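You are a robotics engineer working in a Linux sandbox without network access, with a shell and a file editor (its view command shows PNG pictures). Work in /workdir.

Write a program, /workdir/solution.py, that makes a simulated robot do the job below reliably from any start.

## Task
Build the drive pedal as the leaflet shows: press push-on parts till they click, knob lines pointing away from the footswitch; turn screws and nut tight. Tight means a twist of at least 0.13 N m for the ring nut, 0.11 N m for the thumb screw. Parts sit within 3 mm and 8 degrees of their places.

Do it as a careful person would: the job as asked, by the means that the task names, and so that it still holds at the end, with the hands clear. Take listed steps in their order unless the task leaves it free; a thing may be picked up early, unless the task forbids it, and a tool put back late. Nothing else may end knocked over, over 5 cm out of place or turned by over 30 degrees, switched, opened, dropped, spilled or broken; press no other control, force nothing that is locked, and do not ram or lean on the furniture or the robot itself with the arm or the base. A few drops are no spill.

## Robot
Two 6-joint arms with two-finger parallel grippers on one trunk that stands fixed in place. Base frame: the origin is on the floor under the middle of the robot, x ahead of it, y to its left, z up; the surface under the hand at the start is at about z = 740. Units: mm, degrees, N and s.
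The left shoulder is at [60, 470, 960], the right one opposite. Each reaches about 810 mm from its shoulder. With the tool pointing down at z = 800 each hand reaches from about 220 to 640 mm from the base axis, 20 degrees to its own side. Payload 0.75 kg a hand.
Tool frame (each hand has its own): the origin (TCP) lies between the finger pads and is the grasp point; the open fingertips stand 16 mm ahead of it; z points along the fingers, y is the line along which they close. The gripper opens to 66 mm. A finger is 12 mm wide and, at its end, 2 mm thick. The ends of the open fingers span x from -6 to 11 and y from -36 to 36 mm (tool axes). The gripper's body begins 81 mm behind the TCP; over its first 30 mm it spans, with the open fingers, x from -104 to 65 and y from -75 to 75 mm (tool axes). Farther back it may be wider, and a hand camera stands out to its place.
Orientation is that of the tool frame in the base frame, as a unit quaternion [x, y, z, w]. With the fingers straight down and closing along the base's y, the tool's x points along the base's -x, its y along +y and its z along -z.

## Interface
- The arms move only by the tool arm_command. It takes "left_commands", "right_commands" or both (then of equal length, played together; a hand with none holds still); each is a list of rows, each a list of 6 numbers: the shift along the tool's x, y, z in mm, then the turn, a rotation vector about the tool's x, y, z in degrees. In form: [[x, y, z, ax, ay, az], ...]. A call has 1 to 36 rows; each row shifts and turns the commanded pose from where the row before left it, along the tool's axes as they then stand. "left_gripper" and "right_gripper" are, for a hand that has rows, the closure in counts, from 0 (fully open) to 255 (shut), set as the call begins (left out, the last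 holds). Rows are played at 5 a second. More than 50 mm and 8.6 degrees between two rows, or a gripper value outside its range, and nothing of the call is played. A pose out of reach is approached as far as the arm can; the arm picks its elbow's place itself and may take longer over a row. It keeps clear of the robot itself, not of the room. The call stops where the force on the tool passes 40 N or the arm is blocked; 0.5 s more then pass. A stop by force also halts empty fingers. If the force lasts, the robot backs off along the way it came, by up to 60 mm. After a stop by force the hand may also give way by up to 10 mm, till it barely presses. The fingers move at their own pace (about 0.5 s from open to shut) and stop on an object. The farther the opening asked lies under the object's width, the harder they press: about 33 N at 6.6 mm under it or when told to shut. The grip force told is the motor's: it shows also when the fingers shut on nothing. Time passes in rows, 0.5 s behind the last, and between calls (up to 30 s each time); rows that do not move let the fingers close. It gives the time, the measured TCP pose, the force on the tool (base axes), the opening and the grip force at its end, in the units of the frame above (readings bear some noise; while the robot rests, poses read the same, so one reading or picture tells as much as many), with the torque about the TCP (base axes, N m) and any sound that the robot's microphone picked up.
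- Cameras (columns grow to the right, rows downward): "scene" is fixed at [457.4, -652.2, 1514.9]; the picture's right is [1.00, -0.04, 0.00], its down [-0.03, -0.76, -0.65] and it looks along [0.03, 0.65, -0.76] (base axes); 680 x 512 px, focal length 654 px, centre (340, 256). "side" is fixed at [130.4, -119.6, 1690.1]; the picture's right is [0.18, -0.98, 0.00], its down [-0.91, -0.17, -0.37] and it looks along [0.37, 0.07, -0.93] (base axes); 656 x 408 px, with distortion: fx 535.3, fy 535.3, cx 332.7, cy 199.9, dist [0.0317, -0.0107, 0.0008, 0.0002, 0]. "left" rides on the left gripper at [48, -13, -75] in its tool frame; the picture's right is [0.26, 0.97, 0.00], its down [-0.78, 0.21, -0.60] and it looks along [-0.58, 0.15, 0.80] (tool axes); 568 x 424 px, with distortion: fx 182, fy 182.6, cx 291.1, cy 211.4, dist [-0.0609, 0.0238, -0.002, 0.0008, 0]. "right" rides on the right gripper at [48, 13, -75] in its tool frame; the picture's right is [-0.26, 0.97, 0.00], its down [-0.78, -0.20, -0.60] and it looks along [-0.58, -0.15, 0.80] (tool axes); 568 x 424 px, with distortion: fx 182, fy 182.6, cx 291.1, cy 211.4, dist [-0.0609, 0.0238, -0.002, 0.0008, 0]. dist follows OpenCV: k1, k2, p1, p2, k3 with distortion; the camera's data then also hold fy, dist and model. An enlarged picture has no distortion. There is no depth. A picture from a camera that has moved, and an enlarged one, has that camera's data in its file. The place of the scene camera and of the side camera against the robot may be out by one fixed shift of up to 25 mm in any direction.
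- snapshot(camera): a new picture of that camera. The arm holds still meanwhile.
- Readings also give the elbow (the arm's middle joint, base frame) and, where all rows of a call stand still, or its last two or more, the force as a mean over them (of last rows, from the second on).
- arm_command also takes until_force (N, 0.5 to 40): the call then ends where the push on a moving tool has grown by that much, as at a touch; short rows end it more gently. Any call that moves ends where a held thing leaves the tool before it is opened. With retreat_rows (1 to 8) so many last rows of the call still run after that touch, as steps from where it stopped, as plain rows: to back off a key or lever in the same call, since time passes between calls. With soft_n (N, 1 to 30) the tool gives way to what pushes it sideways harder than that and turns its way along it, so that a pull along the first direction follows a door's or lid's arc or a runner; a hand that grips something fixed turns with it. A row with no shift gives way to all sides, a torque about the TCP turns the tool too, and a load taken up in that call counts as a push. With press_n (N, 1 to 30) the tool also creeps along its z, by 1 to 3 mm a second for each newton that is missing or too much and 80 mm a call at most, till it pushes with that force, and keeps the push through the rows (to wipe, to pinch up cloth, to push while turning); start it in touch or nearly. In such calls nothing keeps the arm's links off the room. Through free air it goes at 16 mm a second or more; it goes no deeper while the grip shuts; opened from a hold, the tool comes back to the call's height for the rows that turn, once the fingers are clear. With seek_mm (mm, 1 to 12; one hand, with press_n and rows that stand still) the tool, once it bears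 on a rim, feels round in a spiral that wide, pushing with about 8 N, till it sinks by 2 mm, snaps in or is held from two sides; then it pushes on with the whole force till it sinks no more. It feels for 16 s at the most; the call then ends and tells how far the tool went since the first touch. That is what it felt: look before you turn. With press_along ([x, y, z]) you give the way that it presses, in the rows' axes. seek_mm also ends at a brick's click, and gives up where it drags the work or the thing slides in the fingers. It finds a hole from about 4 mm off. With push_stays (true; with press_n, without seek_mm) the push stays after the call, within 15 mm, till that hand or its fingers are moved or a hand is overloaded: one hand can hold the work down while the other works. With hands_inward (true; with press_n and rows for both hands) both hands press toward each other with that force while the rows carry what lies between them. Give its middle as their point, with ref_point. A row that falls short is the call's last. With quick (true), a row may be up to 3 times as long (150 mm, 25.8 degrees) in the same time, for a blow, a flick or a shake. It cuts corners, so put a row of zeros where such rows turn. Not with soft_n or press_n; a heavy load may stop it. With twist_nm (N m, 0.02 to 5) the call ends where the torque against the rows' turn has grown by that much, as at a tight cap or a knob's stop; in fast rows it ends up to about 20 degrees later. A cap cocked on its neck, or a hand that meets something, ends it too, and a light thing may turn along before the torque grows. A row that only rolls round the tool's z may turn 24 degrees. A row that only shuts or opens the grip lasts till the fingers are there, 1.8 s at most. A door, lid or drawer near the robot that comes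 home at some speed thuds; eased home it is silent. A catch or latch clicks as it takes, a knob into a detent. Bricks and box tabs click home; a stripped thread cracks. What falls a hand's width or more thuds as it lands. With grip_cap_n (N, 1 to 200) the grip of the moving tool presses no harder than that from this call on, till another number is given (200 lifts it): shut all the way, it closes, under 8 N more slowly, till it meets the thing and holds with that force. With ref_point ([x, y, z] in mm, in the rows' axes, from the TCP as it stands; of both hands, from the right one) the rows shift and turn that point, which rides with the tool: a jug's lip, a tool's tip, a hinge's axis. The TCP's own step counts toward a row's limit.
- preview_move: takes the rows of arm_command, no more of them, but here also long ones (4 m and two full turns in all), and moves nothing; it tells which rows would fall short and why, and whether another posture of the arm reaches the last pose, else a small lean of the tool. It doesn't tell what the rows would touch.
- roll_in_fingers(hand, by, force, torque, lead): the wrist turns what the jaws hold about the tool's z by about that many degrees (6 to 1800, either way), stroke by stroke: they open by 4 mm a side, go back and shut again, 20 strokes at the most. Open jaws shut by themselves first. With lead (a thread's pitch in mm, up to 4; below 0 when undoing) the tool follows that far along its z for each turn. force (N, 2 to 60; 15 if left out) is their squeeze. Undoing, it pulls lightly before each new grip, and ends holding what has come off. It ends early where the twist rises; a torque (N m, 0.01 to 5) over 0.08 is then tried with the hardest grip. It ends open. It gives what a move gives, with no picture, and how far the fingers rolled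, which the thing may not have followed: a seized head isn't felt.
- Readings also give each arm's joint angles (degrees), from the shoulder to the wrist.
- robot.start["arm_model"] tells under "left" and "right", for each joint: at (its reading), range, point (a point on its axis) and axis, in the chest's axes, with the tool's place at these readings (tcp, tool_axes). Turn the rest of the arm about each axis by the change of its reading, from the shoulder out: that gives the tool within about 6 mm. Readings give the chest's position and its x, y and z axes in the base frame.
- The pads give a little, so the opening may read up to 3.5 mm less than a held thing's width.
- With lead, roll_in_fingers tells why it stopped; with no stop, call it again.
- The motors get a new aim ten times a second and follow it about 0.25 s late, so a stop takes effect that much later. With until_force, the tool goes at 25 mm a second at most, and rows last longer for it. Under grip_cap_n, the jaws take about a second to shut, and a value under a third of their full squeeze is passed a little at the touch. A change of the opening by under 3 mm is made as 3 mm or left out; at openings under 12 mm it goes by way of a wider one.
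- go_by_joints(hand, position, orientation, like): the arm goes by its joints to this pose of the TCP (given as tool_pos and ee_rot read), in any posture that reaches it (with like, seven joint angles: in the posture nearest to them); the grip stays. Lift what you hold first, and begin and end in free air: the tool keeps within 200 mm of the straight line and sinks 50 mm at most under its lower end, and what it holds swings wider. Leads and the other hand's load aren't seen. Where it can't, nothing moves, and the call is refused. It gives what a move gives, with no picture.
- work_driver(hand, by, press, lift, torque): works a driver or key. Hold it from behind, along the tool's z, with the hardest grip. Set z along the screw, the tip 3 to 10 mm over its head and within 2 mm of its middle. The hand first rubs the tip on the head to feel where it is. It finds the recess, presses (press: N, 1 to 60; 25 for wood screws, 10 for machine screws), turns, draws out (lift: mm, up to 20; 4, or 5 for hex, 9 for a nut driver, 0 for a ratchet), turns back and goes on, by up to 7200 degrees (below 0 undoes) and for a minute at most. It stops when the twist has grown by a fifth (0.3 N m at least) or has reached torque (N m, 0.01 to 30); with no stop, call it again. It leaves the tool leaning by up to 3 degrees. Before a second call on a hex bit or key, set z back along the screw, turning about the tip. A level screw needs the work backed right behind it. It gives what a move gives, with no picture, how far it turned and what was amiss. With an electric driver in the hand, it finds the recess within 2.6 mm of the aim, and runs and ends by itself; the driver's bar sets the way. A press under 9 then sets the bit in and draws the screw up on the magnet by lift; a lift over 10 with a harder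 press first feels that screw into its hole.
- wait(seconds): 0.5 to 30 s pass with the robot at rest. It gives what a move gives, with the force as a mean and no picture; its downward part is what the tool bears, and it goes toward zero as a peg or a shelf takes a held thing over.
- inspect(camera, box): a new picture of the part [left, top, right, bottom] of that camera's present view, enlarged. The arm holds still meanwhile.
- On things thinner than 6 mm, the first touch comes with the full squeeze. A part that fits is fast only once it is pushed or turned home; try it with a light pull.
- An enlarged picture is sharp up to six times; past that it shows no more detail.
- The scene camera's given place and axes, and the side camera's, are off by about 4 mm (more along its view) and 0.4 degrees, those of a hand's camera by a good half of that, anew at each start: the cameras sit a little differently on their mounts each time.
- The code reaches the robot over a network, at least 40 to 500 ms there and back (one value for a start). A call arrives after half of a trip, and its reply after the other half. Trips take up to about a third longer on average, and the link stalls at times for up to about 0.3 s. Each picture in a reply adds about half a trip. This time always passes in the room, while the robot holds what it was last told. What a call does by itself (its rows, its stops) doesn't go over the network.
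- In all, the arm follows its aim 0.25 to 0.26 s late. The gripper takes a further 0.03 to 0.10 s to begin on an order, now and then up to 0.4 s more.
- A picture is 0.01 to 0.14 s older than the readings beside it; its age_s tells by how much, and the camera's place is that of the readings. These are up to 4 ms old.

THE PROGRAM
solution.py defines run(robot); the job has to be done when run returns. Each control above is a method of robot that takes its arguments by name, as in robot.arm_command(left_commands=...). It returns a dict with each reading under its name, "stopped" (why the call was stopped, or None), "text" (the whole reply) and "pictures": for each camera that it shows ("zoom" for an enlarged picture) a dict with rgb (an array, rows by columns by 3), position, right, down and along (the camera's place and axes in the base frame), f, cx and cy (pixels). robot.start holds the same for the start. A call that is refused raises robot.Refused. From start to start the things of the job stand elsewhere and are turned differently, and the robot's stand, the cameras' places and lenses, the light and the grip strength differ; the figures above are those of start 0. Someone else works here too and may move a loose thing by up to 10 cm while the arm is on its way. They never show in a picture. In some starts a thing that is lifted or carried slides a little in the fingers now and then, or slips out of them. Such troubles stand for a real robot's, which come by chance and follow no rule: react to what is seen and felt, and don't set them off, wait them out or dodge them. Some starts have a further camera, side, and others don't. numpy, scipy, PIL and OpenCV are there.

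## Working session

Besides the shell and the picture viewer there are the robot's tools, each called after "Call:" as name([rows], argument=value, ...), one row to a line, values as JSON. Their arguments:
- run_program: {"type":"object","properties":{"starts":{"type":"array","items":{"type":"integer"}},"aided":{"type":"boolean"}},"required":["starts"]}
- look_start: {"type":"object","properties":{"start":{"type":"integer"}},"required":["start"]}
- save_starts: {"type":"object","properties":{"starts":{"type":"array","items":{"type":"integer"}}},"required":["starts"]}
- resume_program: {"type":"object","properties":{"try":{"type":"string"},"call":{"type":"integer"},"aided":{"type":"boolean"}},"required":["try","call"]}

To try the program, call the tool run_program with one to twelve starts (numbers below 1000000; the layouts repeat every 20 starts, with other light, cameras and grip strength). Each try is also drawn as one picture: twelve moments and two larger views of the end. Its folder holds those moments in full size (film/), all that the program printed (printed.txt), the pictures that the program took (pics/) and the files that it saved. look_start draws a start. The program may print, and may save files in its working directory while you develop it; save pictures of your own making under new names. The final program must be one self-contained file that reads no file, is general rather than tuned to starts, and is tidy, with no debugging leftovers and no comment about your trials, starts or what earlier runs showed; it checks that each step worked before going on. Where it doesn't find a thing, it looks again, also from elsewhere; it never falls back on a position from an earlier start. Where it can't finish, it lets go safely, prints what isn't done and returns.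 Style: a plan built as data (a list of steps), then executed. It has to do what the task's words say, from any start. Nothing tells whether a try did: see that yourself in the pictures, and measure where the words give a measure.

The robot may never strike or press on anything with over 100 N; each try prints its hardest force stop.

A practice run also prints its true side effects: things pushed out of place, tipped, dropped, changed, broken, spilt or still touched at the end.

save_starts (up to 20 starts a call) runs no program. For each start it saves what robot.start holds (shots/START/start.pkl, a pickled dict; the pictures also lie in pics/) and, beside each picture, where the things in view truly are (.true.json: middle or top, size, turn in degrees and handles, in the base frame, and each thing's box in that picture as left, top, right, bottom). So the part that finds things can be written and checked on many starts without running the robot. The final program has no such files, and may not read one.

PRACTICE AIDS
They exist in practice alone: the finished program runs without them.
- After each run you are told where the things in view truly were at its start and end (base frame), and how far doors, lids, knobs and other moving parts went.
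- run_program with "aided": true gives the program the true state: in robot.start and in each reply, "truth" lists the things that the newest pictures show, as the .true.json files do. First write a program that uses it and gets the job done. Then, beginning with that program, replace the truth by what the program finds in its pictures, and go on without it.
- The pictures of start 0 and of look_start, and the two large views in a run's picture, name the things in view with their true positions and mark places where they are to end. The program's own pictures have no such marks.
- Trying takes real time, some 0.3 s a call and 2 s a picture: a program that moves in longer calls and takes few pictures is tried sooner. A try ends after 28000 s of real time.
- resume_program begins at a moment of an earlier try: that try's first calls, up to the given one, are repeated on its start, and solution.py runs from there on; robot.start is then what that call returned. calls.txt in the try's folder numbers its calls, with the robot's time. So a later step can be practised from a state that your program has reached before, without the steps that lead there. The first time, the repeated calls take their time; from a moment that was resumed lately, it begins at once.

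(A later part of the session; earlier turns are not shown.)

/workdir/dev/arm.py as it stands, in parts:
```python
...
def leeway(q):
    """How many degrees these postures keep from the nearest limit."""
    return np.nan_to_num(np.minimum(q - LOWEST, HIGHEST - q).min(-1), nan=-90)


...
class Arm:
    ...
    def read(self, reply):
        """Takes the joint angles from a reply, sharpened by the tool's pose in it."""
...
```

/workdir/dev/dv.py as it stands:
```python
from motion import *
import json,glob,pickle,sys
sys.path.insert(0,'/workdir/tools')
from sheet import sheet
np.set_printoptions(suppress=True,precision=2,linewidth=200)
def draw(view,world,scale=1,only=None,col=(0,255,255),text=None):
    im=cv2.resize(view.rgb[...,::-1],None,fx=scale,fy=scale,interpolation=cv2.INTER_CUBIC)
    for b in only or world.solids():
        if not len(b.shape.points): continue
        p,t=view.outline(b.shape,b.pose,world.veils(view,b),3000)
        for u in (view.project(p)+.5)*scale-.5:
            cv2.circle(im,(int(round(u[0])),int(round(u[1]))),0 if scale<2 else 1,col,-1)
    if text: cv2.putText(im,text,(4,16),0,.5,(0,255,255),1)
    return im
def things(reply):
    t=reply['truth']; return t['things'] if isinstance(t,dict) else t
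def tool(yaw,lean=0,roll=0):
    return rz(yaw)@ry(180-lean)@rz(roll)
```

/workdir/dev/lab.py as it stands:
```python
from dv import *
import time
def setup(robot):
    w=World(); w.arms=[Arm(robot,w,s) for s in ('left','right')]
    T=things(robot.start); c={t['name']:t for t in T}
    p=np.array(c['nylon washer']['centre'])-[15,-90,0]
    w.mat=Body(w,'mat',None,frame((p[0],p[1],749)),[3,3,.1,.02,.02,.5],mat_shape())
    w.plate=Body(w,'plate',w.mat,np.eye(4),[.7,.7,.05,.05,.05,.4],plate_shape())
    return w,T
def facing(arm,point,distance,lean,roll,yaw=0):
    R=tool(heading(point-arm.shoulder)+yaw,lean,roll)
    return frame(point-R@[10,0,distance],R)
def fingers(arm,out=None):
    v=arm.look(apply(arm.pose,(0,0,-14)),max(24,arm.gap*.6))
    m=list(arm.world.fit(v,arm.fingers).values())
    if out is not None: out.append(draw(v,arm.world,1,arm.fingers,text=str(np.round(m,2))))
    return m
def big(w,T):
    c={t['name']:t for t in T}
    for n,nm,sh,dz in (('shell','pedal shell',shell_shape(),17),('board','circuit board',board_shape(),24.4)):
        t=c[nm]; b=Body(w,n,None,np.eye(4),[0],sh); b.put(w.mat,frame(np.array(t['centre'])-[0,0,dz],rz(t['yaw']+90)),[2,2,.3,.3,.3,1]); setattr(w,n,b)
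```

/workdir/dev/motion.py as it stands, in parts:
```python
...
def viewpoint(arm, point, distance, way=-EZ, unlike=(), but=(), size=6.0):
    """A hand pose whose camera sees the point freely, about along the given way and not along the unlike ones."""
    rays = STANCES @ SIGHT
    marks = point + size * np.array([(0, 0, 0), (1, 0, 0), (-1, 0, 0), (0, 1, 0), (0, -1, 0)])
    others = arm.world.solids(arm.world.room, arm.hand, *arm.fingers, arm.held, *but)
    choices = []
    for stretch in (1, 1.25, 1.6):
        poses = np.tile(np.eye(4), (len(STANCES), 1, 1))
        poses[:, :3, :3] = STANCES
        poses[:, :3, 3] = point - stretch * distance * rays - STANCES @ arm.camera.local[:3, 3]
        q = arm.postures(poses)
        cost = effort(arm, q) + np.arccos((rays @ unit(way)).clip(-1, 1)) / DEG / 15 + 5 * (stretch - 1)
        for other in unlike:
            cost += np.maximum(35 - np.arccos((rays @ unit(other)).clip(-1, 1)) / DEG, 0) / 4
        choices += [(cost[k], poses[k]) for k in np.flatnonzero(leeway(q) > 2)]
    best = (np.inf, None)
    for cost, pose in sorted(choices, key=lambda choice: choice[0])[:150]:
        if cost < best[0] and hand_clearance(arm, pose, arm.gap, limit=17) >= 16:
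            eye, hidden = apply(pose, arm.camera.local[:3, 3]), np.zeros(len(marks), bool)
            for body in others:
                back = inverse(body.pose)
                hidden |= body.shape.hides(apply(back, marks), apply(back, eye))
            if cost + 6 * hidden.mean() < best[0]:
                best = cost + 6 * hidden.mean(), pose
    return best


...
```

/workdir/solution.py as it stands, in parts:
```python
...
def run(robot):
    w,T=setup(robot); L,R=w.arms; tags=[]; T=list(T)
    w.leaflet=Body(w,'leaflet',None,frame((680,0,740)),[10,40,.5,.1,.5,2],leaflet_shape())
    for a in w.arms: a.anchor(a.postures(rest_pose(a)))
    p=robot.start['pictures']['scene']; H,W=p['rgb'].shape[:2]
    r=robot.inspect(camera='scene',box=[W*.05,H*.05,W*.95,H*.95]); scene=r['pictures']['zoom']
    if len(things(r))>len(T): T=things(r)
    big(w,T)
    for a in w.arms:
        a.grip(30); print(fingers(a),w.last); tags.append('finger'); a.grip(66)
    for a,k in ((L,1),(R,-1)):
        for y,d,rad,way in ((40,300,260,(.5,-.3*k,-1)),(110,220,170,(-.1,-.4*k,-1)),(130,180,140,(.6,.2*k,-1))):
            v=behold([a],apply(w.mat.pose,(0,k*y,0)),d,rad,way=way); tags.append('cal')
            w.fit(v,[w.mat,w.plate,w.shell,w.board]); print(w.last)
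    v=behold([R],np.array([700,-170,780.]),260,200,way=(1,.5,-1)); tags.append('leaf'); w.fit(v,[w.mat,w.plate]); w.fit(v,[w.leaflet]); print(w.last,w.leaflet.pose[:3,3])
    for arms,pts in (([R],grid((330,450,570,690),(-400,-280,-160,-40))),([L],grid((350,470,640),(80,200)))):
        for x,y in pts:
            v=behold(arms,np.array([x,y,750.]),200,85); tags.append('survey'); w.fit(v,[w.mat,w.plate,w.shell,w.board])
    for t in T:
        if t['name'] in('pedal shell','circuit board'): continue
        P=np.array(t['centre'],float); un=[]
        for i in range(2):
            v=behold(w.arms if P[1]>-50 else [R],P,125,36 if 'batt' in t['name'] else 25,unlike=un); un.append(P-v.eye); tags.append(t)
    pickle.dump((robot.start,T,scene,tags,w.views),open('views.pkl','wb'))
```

View /workdir/view/s.png

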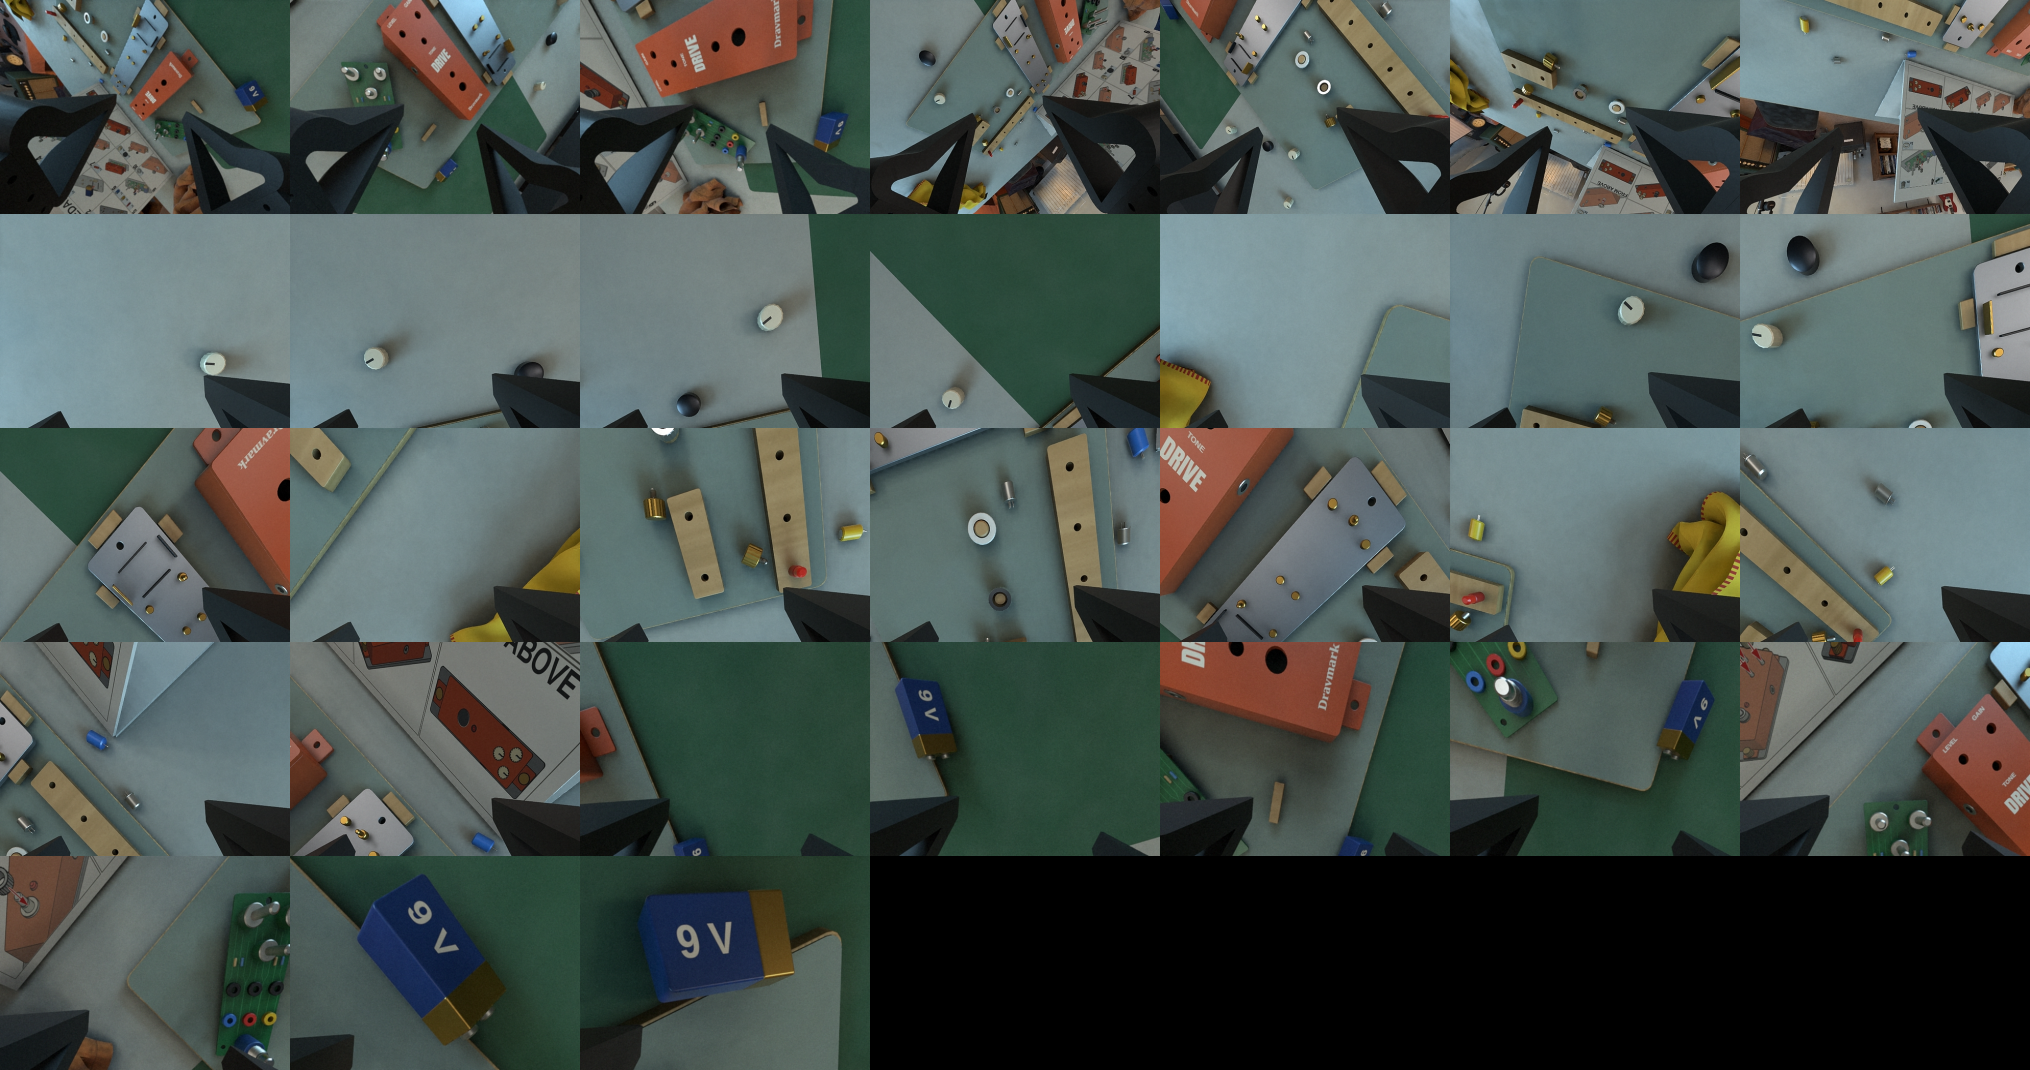

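```bash
cd /workdir && python - <<'E'
s=open('dev/motion.py').read()
s=s.replace("for k in np.flatnonzero(leeway(q) > 2)]","for k in np.flatnonzero((leeway(q) > 2) & (poses[:, 2, 3] > MAT_TOP + 38))]")
open('dev/motion.py','w').write(s)
s=open('dev/lab.py').read()
s=s.replace("[2,2,.3,.3,.3,1])","[2,2,.3,.3,.3,1] if t['tilt']==0 else [4,4,3,7,7,3])")
open('dev/lab.py','w').write(s)
s=open('solution.py').read()
s=s.replace("print(fingers(a),w.last)","fingers(a)").replace("; print(w.last)\n","\n")
open('solution.py','w').write(s)
E
```

```text
(no output)
```

Call:
run_program(starts=[20,22,26,27,28,29,31,33,35,39], aided=true)

```text
start 20: the program ran to its end; ended at 259 s after 127 calls; force stops 0; side effects: none; picture: runs/019_start20/film.png
truly, at the start (base frame, mm): block battery middle [395.0, 115.0, 753.0], turned -48.0 degrees; circuit board middle [530.0, 126.0, 781.0], turned -90.0 degrees; pedal shell middle [530.0, 40.0, 766.0], turned -90.0 degrees; nylon washer middle [545.0, -150.0, 758.0], turned -90.0 degrees; transistor middle [543.0, -234.0, 753.0], turned -134.0 degrees; transistor middle [674.0, -280.0, 745.0], turned -11.0 degrees; transistor middle [559.0, -125.0, 753.0], turned 75.0 degrees; blue capacitor middle [533.0, -165.0, 754.0], turned -156.0 degrees; yellow capacitor middle [615.0, -282.0, 766.0], turned -90.0 degrees; red lamp middle [585.0, -308.0, 753.0], turned 54.0 degrees; ring nut middle [545.0, -205.0, 761.0], turned -90.0 degrees; footswitch cap middle [402.0, -141.0, 751.0], turned 76.0 degrees; pointer knob middle [509.0, -202.0, 757.0], turned -177.0 degrees; pointer knob middle [424.0, -260.0, 757.0], turned 173.0 degrees; pointer knob middle [465.0, -331.0, 757.0], turned -53.0 degrees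; thumb screw middle [587.0, -227.0, 757.0], turned 125.0 degrees
truly, at the end (base frame, mm): block battery middle [395.0, 115.0, 753.0], turned -48.0 degrees; circuit board middle [530.0, 126.0, 781.0], turned -90.0 degrees; pedal shell middle [530.0, 40.0, 766.0], turned -90.0 degrees; nylon washer middle [545.0, -150.0, 758.0], turned -90.0 degrees; transistor middle [543.0, -234.0, 753.0], turned -134.0 degrees; transistor middle [674.0, -280.0, 745.0], turned -11.0 degrees; transistor middle [559.0, -125.0, 753.0], turned 75.0 degrees; blue capacitor middle [533.0, -165.0, 754.0], turned -156.0 degrees; yellow capacitor middle [615.0, -282.0, 766.0], turned -90.0 degrees; red lamp middle [585.0, -308.0, 753.0], turned 54.0 degrees; ring nut middle [545.0, -205.0, 761.0], turned -90.0 degrees; footswitch cap middle [402.0, -141.0, 751.0], turned 76.0 degrees; pointer knob middle [509.0, -202.0, 757.0], turned -177.0 degrees; pointer knob middle [424.0, -260.0, 757.0], turned 173.0 degrees; pointer knob middle [465.0, -331.0, 757.0], turned -53.0 degrees; thumb screw middle [587.0, -227.0, 757.0], turned 125.0 degrees
leaflet:0.77/20.3 chi 29 [675.8   18.94 741.15]

start 22: the program ran to its end; ended at 244 s after 126 calls; force stops 0; side effects: none; picture: runs/019_start22/film.png
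truly, at the start (base frame, mm): block battery middle [446.0, 149.0, 757.0], turned 34.0 degrees; circuit board middle [530.0, 76.0, 781.0], turned -90.0 degrees; pedal shell middle [530.0, -10.0, 766.0], turned -90.0 degrees; nylon washer middle [545.0, -200.0, 758.0], turned -90.0 degrees; transistor middle [660.0, -333.0, 745.0], turned 166.0 degrees; transistor middle [643.0, -191.0, 753.0], turned 128.0 degrees; transistor middle [541.0, -225.0, 753.0], turned 84.0 degrees; blue capacitor middle [658.0, -255.0, 745.0], turned 104.0 degrees; yellow capacitor middle [615.0, -332.0, 766.0], turned -90.0 degrees; red lamp middle [581.0, -335.0, 753.0], turned 39.0 degrees; ring nut middle [545.0, -255.0, 761.0], turned -90.0 degrees; footswitch cap middle [387.0, -270.0, 746.0], turned -167.0 degrees; pointer knob middle [500.0, -208.0, 757.0], turned -175.0 degrees; pointer knob middle [513.0, -356.0, 757.0], turned 154.0 degrees; pointer knob middle [458.0, -418.0, 748.0], turned 149.0 degrees; thumb screw middle [686.0, -272.0, 748.0], turned -149.0 degrees
truly, at the end (base frame, mm): block battery middle [446.0, 149.0, 757.0], turned 34.0 degrees; circuit board middle [530.0, 76.0, 781.0], turned -90.0 degrees; pedal shell middle [530.0, -10.0, 766.0], turned -90.0 degrees; nylon washer middle [545.0, -200.0, 758.0], turned -90.0 degrees; transistor middle [660.0, -333.0, 745.0], turned 166.0 degrees; transistor middle [643.0, -191.0, 753.0], turned 128.0 degrees; transistor middle [541.0, -225.0, 753.0], turned 84.0 degrees; blue capacitor middle [658.0, -255.0, 745.0], turned 104.0 degrees; yellow capacitor middle [615.0, -332.0, 766.0], turned -90.0 degrees; red lamp middle [581.0, -335.0, 753.0], turned 39.0 degrees; ring nut middle [545.0, -255.0,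 761.0], turned -90.0 degrees; footswitch cap middle [387.0, -270.0, 746.0], turned -167.0 degrees; pointer knob middle [500.0, -208.0, 757.0], turned -175.0 degrees; pointer knob middle [513.0, -356.0, 757.0], turned 154.0 degrees; pointer knob middle [458.0, -418.0, 748.0], turned 149.0 degrees; thumb screw middle [686.0, -272.0, 748.0], turned -149.0 degrees
leaflet:0.69/14.6 chi 21 [671.53  -9.22 740.67]

start 26: the program ran to its end; ended at 278 s after 126 calls; force stops 0; side effects: none; picture: runs/019_start26/film.png
truly, at the start (base frame, mm): block battery middle [434.0, 240.0, 757.0], turned -23.0 degrees; circuit board middle [554.0, 190.0, 780.0], turned 98.0 degrees; pedal shell middle [530.0, 90.0, 766.0], turned -90.0 degrees; nylon washer middle [545.0, -100.0, 758.0], turned -90.0 degrees; transistor middle [641.0, -75.0, 754.0], turned -47.0 degrees; transistor middle [586.0, -78.0, 754.0], turned -65.0 degrees; transistor middle [684.0, -219.0, 745.0], turned 133.0 degrees; blue capacitor middle [523.0, -114.0, 754.0], turned -47.0 degrees; yellow capacitor middle [615.0, -232.0, 766.0], turned -90.0 degrees; red lamp middle [615.0, -270.0, 770.0], turned -90.0 degrees; ring nut middle [545.0, -155.0, 761.0], turned -90.0 degrees; footswitch cap middle [408.0, -152.0, 751.0], turned -122.0 degrees; pointer knob middle [482.0, -88.0, 757.0], turned 123.0 degrees; pointer knob middle [402.0, -194.0, 749.0], turned -89.0 degrees; pointer knob middle [495.0, -267.0, 757.0], turned 89.0 degrees; thumb screw middle [545.0, -213.0, 765.0], turned -90.0 degrees
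truly, at the end (base frame, mm): block battery middle [434.0, 240.0, 757.0], turned -23.0 degrees; circuit board middle [554.0, 190.0, 780.0], turned 98.0 degrees; pedal shell middle [530.0, 90.0, 766.0], turned -90.0 degrees; nylon washer middle [545.0, -100.0, 758.0], turned -90.0 degrees; transistor middle [641.0, -76.0, 754.0], turned -64.0 degrees; transistor middle [586.0, -79.0, 754.0], turned -44.0 degrees; transistor middle [684.0, -219.0, 745.0], turned 133.0 degrees; blue capacitor middle [524.0, -114.0, 754.0], turned -1.0 degrees; yellow capacitor middle [615.0, -232.0, 766.0], turned -90.0 degrees; red lamp middle [615.0, -270.0, 770.0], turned -90.0 degrees; ring nut middle [545.0, -155.0, 761.0], turned -90.0 degrees; footswitch cap middle [333.0, -86.0, 746.0], turned 4.0 degrees; pointer knob middle [482.0, -88.0, 757.0], turned 123.0 degrees; pointer knob middle [402.0, -194.0, 749.0], turned -89.0 degrees; pointer knob middle [495.0, -267.0, 757.0], turned 89.0 degrees; thumb screw middle [545.0, -213.0, 765.0], turned -90.0 degrees
leaflet:0.69/28.0 chi 33 [685.41  31.98 741.4 ]

start 27: the program ran to its end; ended at 252 s after 127 calls; force stops 0; side effects: none; picture: runs/019_start27/film.png
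truly, at the start (base frame, mm): block battery middle [434.0, 211.0, 757.0], turned -36.0 degrees; circuit board middle [562.0, 152.0, 779.0], turned 96.0 degrees; pedal shell middle [530.0, 40.0, 766.0], turned -90.0 degrees; nylon washer middle [545.0, -150.0, 758.0], turned -90.0 degrees; transistor middle [654.0, -213.0, 745.0], turned 45.0 degrees; transistor middle [587.0, -260.0, 753.0], turned -93.0 degrees; transistor middle [527.0, -270.0, 753.0], turned 4.0 degrees; blue capacitor middle [660.0, -104.0, 745.0], turned -90.0 degrees; yellow capacitor middle [615.0, -282.0, 766.0], turned -90.0 degrees; red lamp middle [595.0, -329.0, 753.0], turned -16.0 degrees; ring nut middle [545.0, -205.0, 761.0], turned -90.0 degrees; footswitch cap middle [462.0, -197.0, 755.0], turned 76.0 degrees; pointer knob middle [341.0, -133.0, 748.0], turned 51.0 degrees; pointer knob middle [349.0, -305.0, 748.0], turned 175.0 degrees; pointer knob middle [388.0, -315.0, 748.0], turned 9.0 degrees; thumb screw middle [576.0, -207.0, 757.0], turned 87.0 degrees
truly, at the end (base frame, mm): block battery middle [434.0, 211.0, 757.0], turned -36.0 degrees; circuit board middle [562.0, 152.0, 779.0], turned 96.0 degrees; pedal shell middle [530.0, 40.0, 766.0], turned -90.0 degrees; nylon washer middle [545.0, -150.0, 758.0], turned -90.0 degrees; transistor middle [654.0, -213.0, 745.0], turned 45.0 degrees; transistor middle [563.0, -222.0, 754.0], turned -92.0 degrees; transistor middle [527.0, -270.0, 753.0], turned 4.0 degrees; blue capacitor middle [660.0, -104.0, 745.0], turned -90.0 degrees; yellow capacitor middle [615.0, -282.0, 766.0], turned -90.0 degrees; red lamp middle [595.0, -329.0, 753.0], turned -16.0 degrees; ring nut middle [545.0, -205.0, 761.0], turned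 -90.0 degrees; footswitch cap middle [462.0, -197.0, 755.0], turned 76.0 degrees; pointer knob middle [341.0, -133.0, 748.0], turned 51.0 degrees; pointer knob middle [349.0, -305.0, 748.0], turned 175.0 degrees; pointer knob middle [388.0, -315.0, 748.0], turned 9.0 degrees; thumb screw middle [576.0, -207.0, 757.0], turned 87.0 degrees
leaflet:0.69/63.3 chi 23 [686.23  63.73 741.  ]

start 28: the program ran to its end; ended at 261 s after 127 calls; force stops 0; side effects: none; picture: runs/019_start28/film.png
truly, at the start (base frame, mm): block battery middle [396.0, 172.0, 753.0], turned 139.0 degrees; circuit board middle [530.0, 126.0, 781.0], turned -90.0 degrees; pedal shell middle [530.0, 40.0, 766.0], turned -90.0 degrees; nylon washer middle [545.0, -150.0, 758.0], turned -90.0 degrees; transistor middle [534.0, -136.0, 753.0], turned 86.0 degrees; transistor middle [578.0, -145.0, 753.0], turned 116.0 degrees; transistor middle [641.0, -267.0, 753.0], turned 55.0 degrees; blue capacitor middle [664.0, -139.0, 745.0], turned -2.0 degrees; yellow capacitor middle [659.0, -298.0, 745.0], turned 2.0 degrees; red lamp middle [585.0, -314.0, 753.0], turned -130.0 degrees; ring nut middle [545.0, -205.0, 761.0], turned -90.0 degrees; footswitch cap middle [409.0, -193.0, 751.0], turned 82.0 degrees; pointer knob middle [323.0, -199.0, 748.0], turned 147.0 degrees; pointer knob middle [428.0, -333.0, 757.0], turned -51.0 degrees; pointer knob middle [367.0, -247.0, 748.0], turned 136.0 degrees; thumb screw middle [664.0, -219.0, 748.0], turned 32.0 degrees
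truly, at the end (base frame, mm): block battery middle [396.0, 172.0, 753.0], turned 139.0 degrees; circuit board middle [530.0, 126.0, 781.0], turned -90.0 degrees; pedal shell middle [530.0, 40.0, 766.0], turned -90.0 degrees; nylon washer middle [545.0, -150.0, 758.0], turned -90.0 degrees; transistor middle [534.0, -136.0, 753.0], turned 86.0 degrees; transistor middle [578.0, -145.0, 753.0], turned 116.0 degrees; transistor middle [641.0, -267.0, 753.0], turned 55.0 degrees; blue capacitor middle [664.0, -139.0, 745.0], turned -2.0 degrees; yellow capacitor middle [659.0, -298.0, 745.0], turned 2.0 degrees; red lamp middle [585.0, -314.0, 753.0], turned -130.0 degrees; ring nut middle [545.0, -205.0, 761.0], turned -90.0 degrees; footswitch cap middle [409.0, -193.0, 751.0], turned 82.0 degrees; pointer knob middle [323.0, -199.0, 748.0], turned 147.0 degrees; pointer knob middle [428.0, -333.0, 757.0], turned -51.0 degrees; pointer knob middle [367.0, -247.0, 748.0], turned 136.0 degrees; thumb screw middle [664.0, -219.0, 748.0], turned 32.0 degrees
leaflet:0.75/20.5 chi 32 [692.19  24.64 741.14]

start 29: the program ran to its end; ended at 250 s after 127 calls; force stops 0; side effects: none; picture: runs/019_start29/film.png
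truly, at the start (base frame, mm): block battery middle [399.0, 159.0, 754.0], turned 140.0 degrees; circuit board middle [569.0, 149.0, 781.0], turned 69.0 degrees; pedal shell middle [530.0, 40.0, 766.0], turned -90.0 degrees; nylon washer middle [545.0, -150.0, 758.0], turned -90.0 degrees; transistor middle [569.0, -153.0, 753.0], turned 119.0 degrees; transistor middle [663.0, -153.0, 744.0], turned -119.0 degrees; transistor middle [580.0, -275.0, 753.0], turned 99.0 degrees; blue capacitor middle [638.0, -130.0, 754.0], turned -81.0 degrees; yellow capacitor middle [615.0, -282.0, 766.0], turned -90.0 degrees; red lamp middle [586.0, -322.0, 753.0], turned -157.0 degrees; ring nut middle [545.0, -205.0, 761.0], turned -90.0 degrees; footswitch cap middle [326.0, -136.0, 746.0], turned 167.0 degrees; pointer knob middle [377.0, -117.0, 748.0], turned -57.0 degrees; pointer knob middle [420.0, -337.0, 757.0], turned -168.0 degrees; pointer knob middle [512.0, -394.0, 748.0], turned -64.0 degrees; thumb screw middle [692.0, -249.0, 748.0], turned 172.0 degrees
truly, at the end (base frame, mm): block battery middle [399.0, 159.0, 754.0], turned 140.0 degrees; circuit board middle [500.0, 163.0, 778.0], turned 83.0 degrees; pedal shell middle [530.0, 40.0, 766.0], turned -90.0 degrees; nylon washer middle [545.0, -150.0, 758.0], turned -90.0 degrees; transistor middle [569.0, -153.0, 753.0], turned 119.0 degrees; transistor middle [663.0, -153.0, 744.0], turned -119.0 degrees; transistor middle [580.0, -275.0, 753.0], turned 99.0 degrees; blue capacitor middle [638.0, -130.0, 754.0], turned -81.0 degrees; yellow capacitor middle [615.0, -282.0, 766.0], turned -90.0 degrees; red lamp middle [586.0, -322.0, 753.0], turned -157.0 degrees; ring nut middle [545.0, -205.0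, 761.0], turned -90.0 degrees; footswitch cap middle [326.0, -136.0, 746.0], turned 167.0 degrees; pointer knob middle [377.0, -117.0, 748.0], turned -57.0 degrees; pointer knob middle [420.0, -337.0, 757.0], turned -168.0 degrees; pointer knob middle [512.0, -394.0, 748.0], turned -64.0 degrees; thumb screw middle [692.0, -249.0, 748.0], turned 172.0 degrees
leaflet:0.76/4.6 chi 27 [681.3   -0.02 741.13]

start 31: the program ran to its end; ended at 263 s after 126 calls; force stops 0; side effects: none; picture: runs/019_start31/film.png
truly, at the start (base frame, mm): block battery middle [424.0, 192.0, 757.0], turned -92.0 degrees; circuit board middle [530.0, 126.0, 781.0], turned -90.0 degrees; pedal shell middle [530.0, 40.0, 766.0], turned -90.0 degrees; nylon washer middle [545.0, -150.0, 758.0], turned -90.0 degrees; transistor middle [591.0, -276.0, 753.0], turned 6.0 degrees; transistor middle [655.0, -146.0, 745.0], turned -173.0 degrees; transistor middle [589.0, -119.0, 753.0], turned 60.0 degrees; blue capacitor middle [683.0, -260.0, 745.0], turned 72.0 degrees; yellow capacitor middle [615.0, -282.0, 766.0], turned -90.0 degrees; red lamp middle [615.0, -320.0, 770.0], turned -90.0 degrees; ring nut middle [545.0, -205.0, 761.0], turned -90.0 degrees; footswitch cap middle [425.0, -163.0, 755.0], turned -66.0 degrees; pointer knob middle [396.0, -121.0, 749.0], turned 89.0 degrees; pointer knob middle [434.0, -308.0, 757.0], turned -122.0 degrees; pointer knob middle [438.0, -416.0, 748.0], turned 148.0 degrees; thumb screw middle [675.0, -214.0, 748.0], turned -140.0 degrees
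truly, at the end (base frame, mm): block battery middle [424.0, 192.0, 757.0], turned -92.0 degrees; circuit board middle [530.0, 126.0, 781.0], turned -90.0 degrees; pedal shell middle [530.0, 40.0, 766.0], turned -90.0 degrees; nylon washer middle [545.0, -150.0, 758.0], turned -90.0 degrees; transistor middle [591.0, -276.0, 753.0], turned 6.0 degrees; transistor middle [655.0, -146.0, 745.0], turned -173.0 degrees; transistor middle [589.0, -119.0, 753.0], turned 60.0 degrees; blue capacitor middle [683.0, -260.0, 745.0], turned 72.0 degrees; yellow capacitor middle [615.0, -282.0, 766.0], turned -90.0 degrees; red lamp middle [615.0, -320.0, 770.0], turned -90.0 degrees; ring nut middle [545.0, -205.0, 761.0], turned -90.0 degrees; footswitch cap middle [425.0, -163.0, 755.0], turned -66.0 degrees; pointer knob middle [396.0, -121.0, 749.0], turned 89.0 degrees; pointer knob middle [434.0, -308.0, 757.0], turned -122.0 degrees; pointer knob middle [438.0, -416.0, 748.0], turned 148.0 degrees; thumb screw middle [675.0, -214.0, 748.0], turned -140.0 degrees
leaflet:0.78/33.3 chi 29 [694.78  34.91 741.15]

start 33: the program ran to its end; ended at 326 s after 127 calls; force stops 0; side effects: none; picture: runs/019_start33/film.png
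truly, at the start (base frame, mm): block battery middle [405.0, 161.0, 755.0], turned -140.0 degrees; circuit board middle [518.0, 159.0, 779.0], turned 81.0 degrees; pedal shell middle [530.0, 40.0, 766.0], turned -90.0 degrees; nylon washer middle [545.0, -150.0, 758.0], turned -90.0 degrees; transistor middle [540.0, -173.0, 753.0], turned -6.0 degrees; transistor middle [575.0, -279.0, 753.0], turned -26.0 degrees; transistor middle [692.0, -245.0, 745.0], turned 47.0 degrees; blue capacitor middle [597.0, -174.0, 754.0], turned -2.0 degrees; yellow capacitor middle [653.0, -338.0, 745.0], turned 165.0 degrees; red lamp middle [615.0, -320.0, 770.0], turned -90.0 degrees; ring nut middle [545.0, -205.0, 761.0], turned -90.0 degrees; footswitch cap middle [339.0, -108.0, 746.0], turned -18.0 degrees; pointer knob middle [448.0, -144.0, 757.0], turned 68.0 degrees; pointer knob middle [448.0, -258.0, 757.0], turned -139.0 degrees; pointer knob middle [394.0, -317.0, 749.0], turned -89.0 degrees; thumb screw middle [646.0, -189.0, 757.0], turned -134.0 degrees
truly, at the end (base frame, mm): block battery middle [405.0, 161.0, 755.0], turned -140.0 degrees; circuit board middle [518.0, 159.0, 779.0], turned 81.0 degrees; pedal shell middle [530.0, 40.0, 766.0], turned -90.0 degrees; nylon washer middle [545.0, -150.0, 758.0], turned -90.0 degrees; transistor middle [540.0, -173.0, 753.0], turned -6.0 degrees; transistor middle [575.0, -279.0, 753.0], turned -26.0 degrees; transistor middle [692.0, -245.0, 745.0], turned 47.0 degrees; blue capacitor middle [597.0, -174.0, 754.0], turned -2.0 degrees; yellow capacitor middle [653.0, -338.0, 745.0], turned 165.0 degrees; red lamp middle [615.0, -320.0, 770.0], turned -90.0 degrees; ring nut middle [545.0, -205.0, 761.0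], turned -90.0 degrees; footswitch cap middle [339.0, -108.0, 746.0], turned -18.0 degrees; pointer knob middle [448.0, -144.0, 757.0], turned 68.0 degrees; pointer knob middle [448.0, -258.0, 757.0], turned -139.0 degrees; pointer knob middle [394.0, -317.0, 749.0], turned -89.0 degrees; thumb screw middle [646.0, -189.0, 757.0], turned -134.0 degrees
leaflet:0.78/14.6 chi 22 [677.91 -12.04 740.99]

start 35: the program ran to its end; ended at 300 s after 126 calls; force stops 0; side effects: none; picture: runs/019_start35/film.png
truly, at the start (base frame, mm): block battery middle [358.0, 32.0, 748.0], turned -13.0 degrees; circuit board middle [547.0, 108.0, 779.0], turned 69.0 degrees; pedal shell middle [530.0, -10.0, 766.0], turned -90.0 degrees; nylon washer middle [545.0, -200.0, 758.0], turned -90.0 degrees; transistor middle [696.0, -297.0, 745.0], turned 104.0 degrees; transistor middle [567.0, -323.0, 753.0], turned -108.0 degrees; transistor middle [578.0, -59.0, 753.0], turned -140.0 degrees; blue capacitor middle [643.0, -231.0, 754.0], turned -86.0 degrees; yellow capacitor middle [615.0, -332.0, 766.0], turned -90.0 degrees; red lamp middle [520.0, -349.0, 753.0], turned -28.0 degrees; ring nut middle [545.0, -255.0, 761.0], turned -90.0 degrees; footswitch cap middle [443.0, -238.0, 755.0], turned 65.0 degrees; pointer knob middle [505.0, -225.0, 757.0], turned 71.0 degrees; pointer knob middle [506.0, -379.0, 757.0], turned 97.0 degrees; pointer knob middle [426.0, -351.0, 757.0], turned -21.0 degrees; thumb screw middle [571.0, -184.0, 757.0], turned -45.0 degrees
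truly, at the end (base frame, mm): block battery middle [358.0, 32.0, 748.0], turned -13.0 degrees; circuit board middle [547.0, 108.0, 779.0], turned 69.0 degrees; pedal shell middle [530.0, -10.0, 766.0], turned -90.0 degrees; nylon washer middle [545.0, -200.0, 758.0], turned -90.0 degrees; transistor middle [696.0, -297.0, 745.0], turned 104.0 degrees; transistor middle [567.0, -323.0, 753.0], turned -108.0 degrees; transistor middle [578.0, -59.0, 753.0], turned -140.0 degrees; blue capacitor middle [643.0, -231.0, 754.0], turned -86.0 degrees; yellow capacitor middle [615.0, -332.0, 766.0], turned -90.0 degrees; red lamp middle [520.0, -349.0, 753.0], turned -28.0 degrees; ring nut middle [545.0, -255.0, 761.0], turned -90.0 degrees; footswitch cap middle [443.0, -238.0, 755.0], turned 65.0 degrees; pointer knob middle [505.0, -225.0, 757.0], turned 71.0 degrees; pointer knob middle [506.0, -379.0, 757.0], turned 97.0 degrees; pointer knob middle [426.0, -351.0, 757.0], turned -21.0 degrees; thumb screw middle [571.0, -184.0, 757.0], turned -45.0 degrees
leaflet:0.56/45.2 chi 28 [675.71  44.1  740.61]

start 39: the program ran to its end; ended at 262 s after 126 calls; force stops 0; side effects: none; picture: runs/019_start39/film.png
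truly, at the start (base frame, mm): block battery middle [417.0, 142.0, 757.0], turned 11.0 degrees; circuit board middle [530.0, 126.0, 781.0], turned -90.0 degrees; pedal shell middle [501.0, 21.0, 766.0], turned 90.0 degrees; nylon washer middle [545.0, -150.0, 758.0], turned -90.0 degrees; transistor middle [660.0, -181.0, 745.0], turned -11.0 degrees; transistor middle [529.0, -123.0, 753.0], turned -62.0 degrees; transistor middle [673.0, -271.0, 745.0], turned -26.0 degrees; blue capacitor middle [583.0, -196.0, 754.0], turned 42.0 degrees; yellow capacitor middle [615.0, -282.0, 766.0], turned -90.0 degrees; red lamp middle [571.0, -291.0, 753.0], turned -33.0 degrees; ring nut middle [545.0, -205.0, 761.0], turned -90.0 degrees; footswitch cap middle [362.0, -215.0, 746.0], turned -73.0 degrees; pointer knob middle [357.0, -129.0, 748.0], turned 73.0 degrees; pointer knob middle [377.0, -284.0, 748.0], turned 127.0 degrees; pointer knob middle [439.0, -407.0, 748.0], turned 116.0 degrees; thumb screw middle [708.0, -279.0, 748.0], turned -70.0 degrees
truly, at the end (base frame, mm): block battery middle [417.0, 142.0, 757.0], turned 11.0 degrees; circuit board middle [530.0, 126.0, 781.0], turned -90.0 degrees; pedal shell middle [501.0, 21.0, 766.0], turned 90.0 degrees; nylon washer middle [545.0, -150.0, 758.0], turned -90.0 degrees; transistor middle [660.0, -181.0, 745.0], turned -11.0 degrees; transistor middle [529.0, -123.0, 753.0], turned -62.0 degrees; transistor middle [673.0, -271.0, 745.0], turned -26.0 degrees; blue capacitor middle [583.0, -196.0, 754.0], turned 42.0 degrees; yellow capacitor middle [615.0, -282.0, 766.0], turned -90.0 degrees; red lamp middle [571.0, -291.0, 753.0], turned -33.0 degrees; ring nut middle [545.0, -205.0, 761.0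], turned -90.0 degrees; footswitch cap middle [362.0, -215.0, 746.0], turned -73.0 degrees; pointer knob middle [357.0, -129.0, 748.0], turned 73.0 degrees; pointer knob middle [377.0, -284.0, 748.0], turned 127.0 degrees; pointer knob middle [439.0, -407.0, 748.0], turned 116.0 degrees; thumb screw middle [708.0, -279.0, 748.0], turned -70.0 degrees
leaflet:0.74/15.1 chi 26 [677.84 -12.03 741.19]
```

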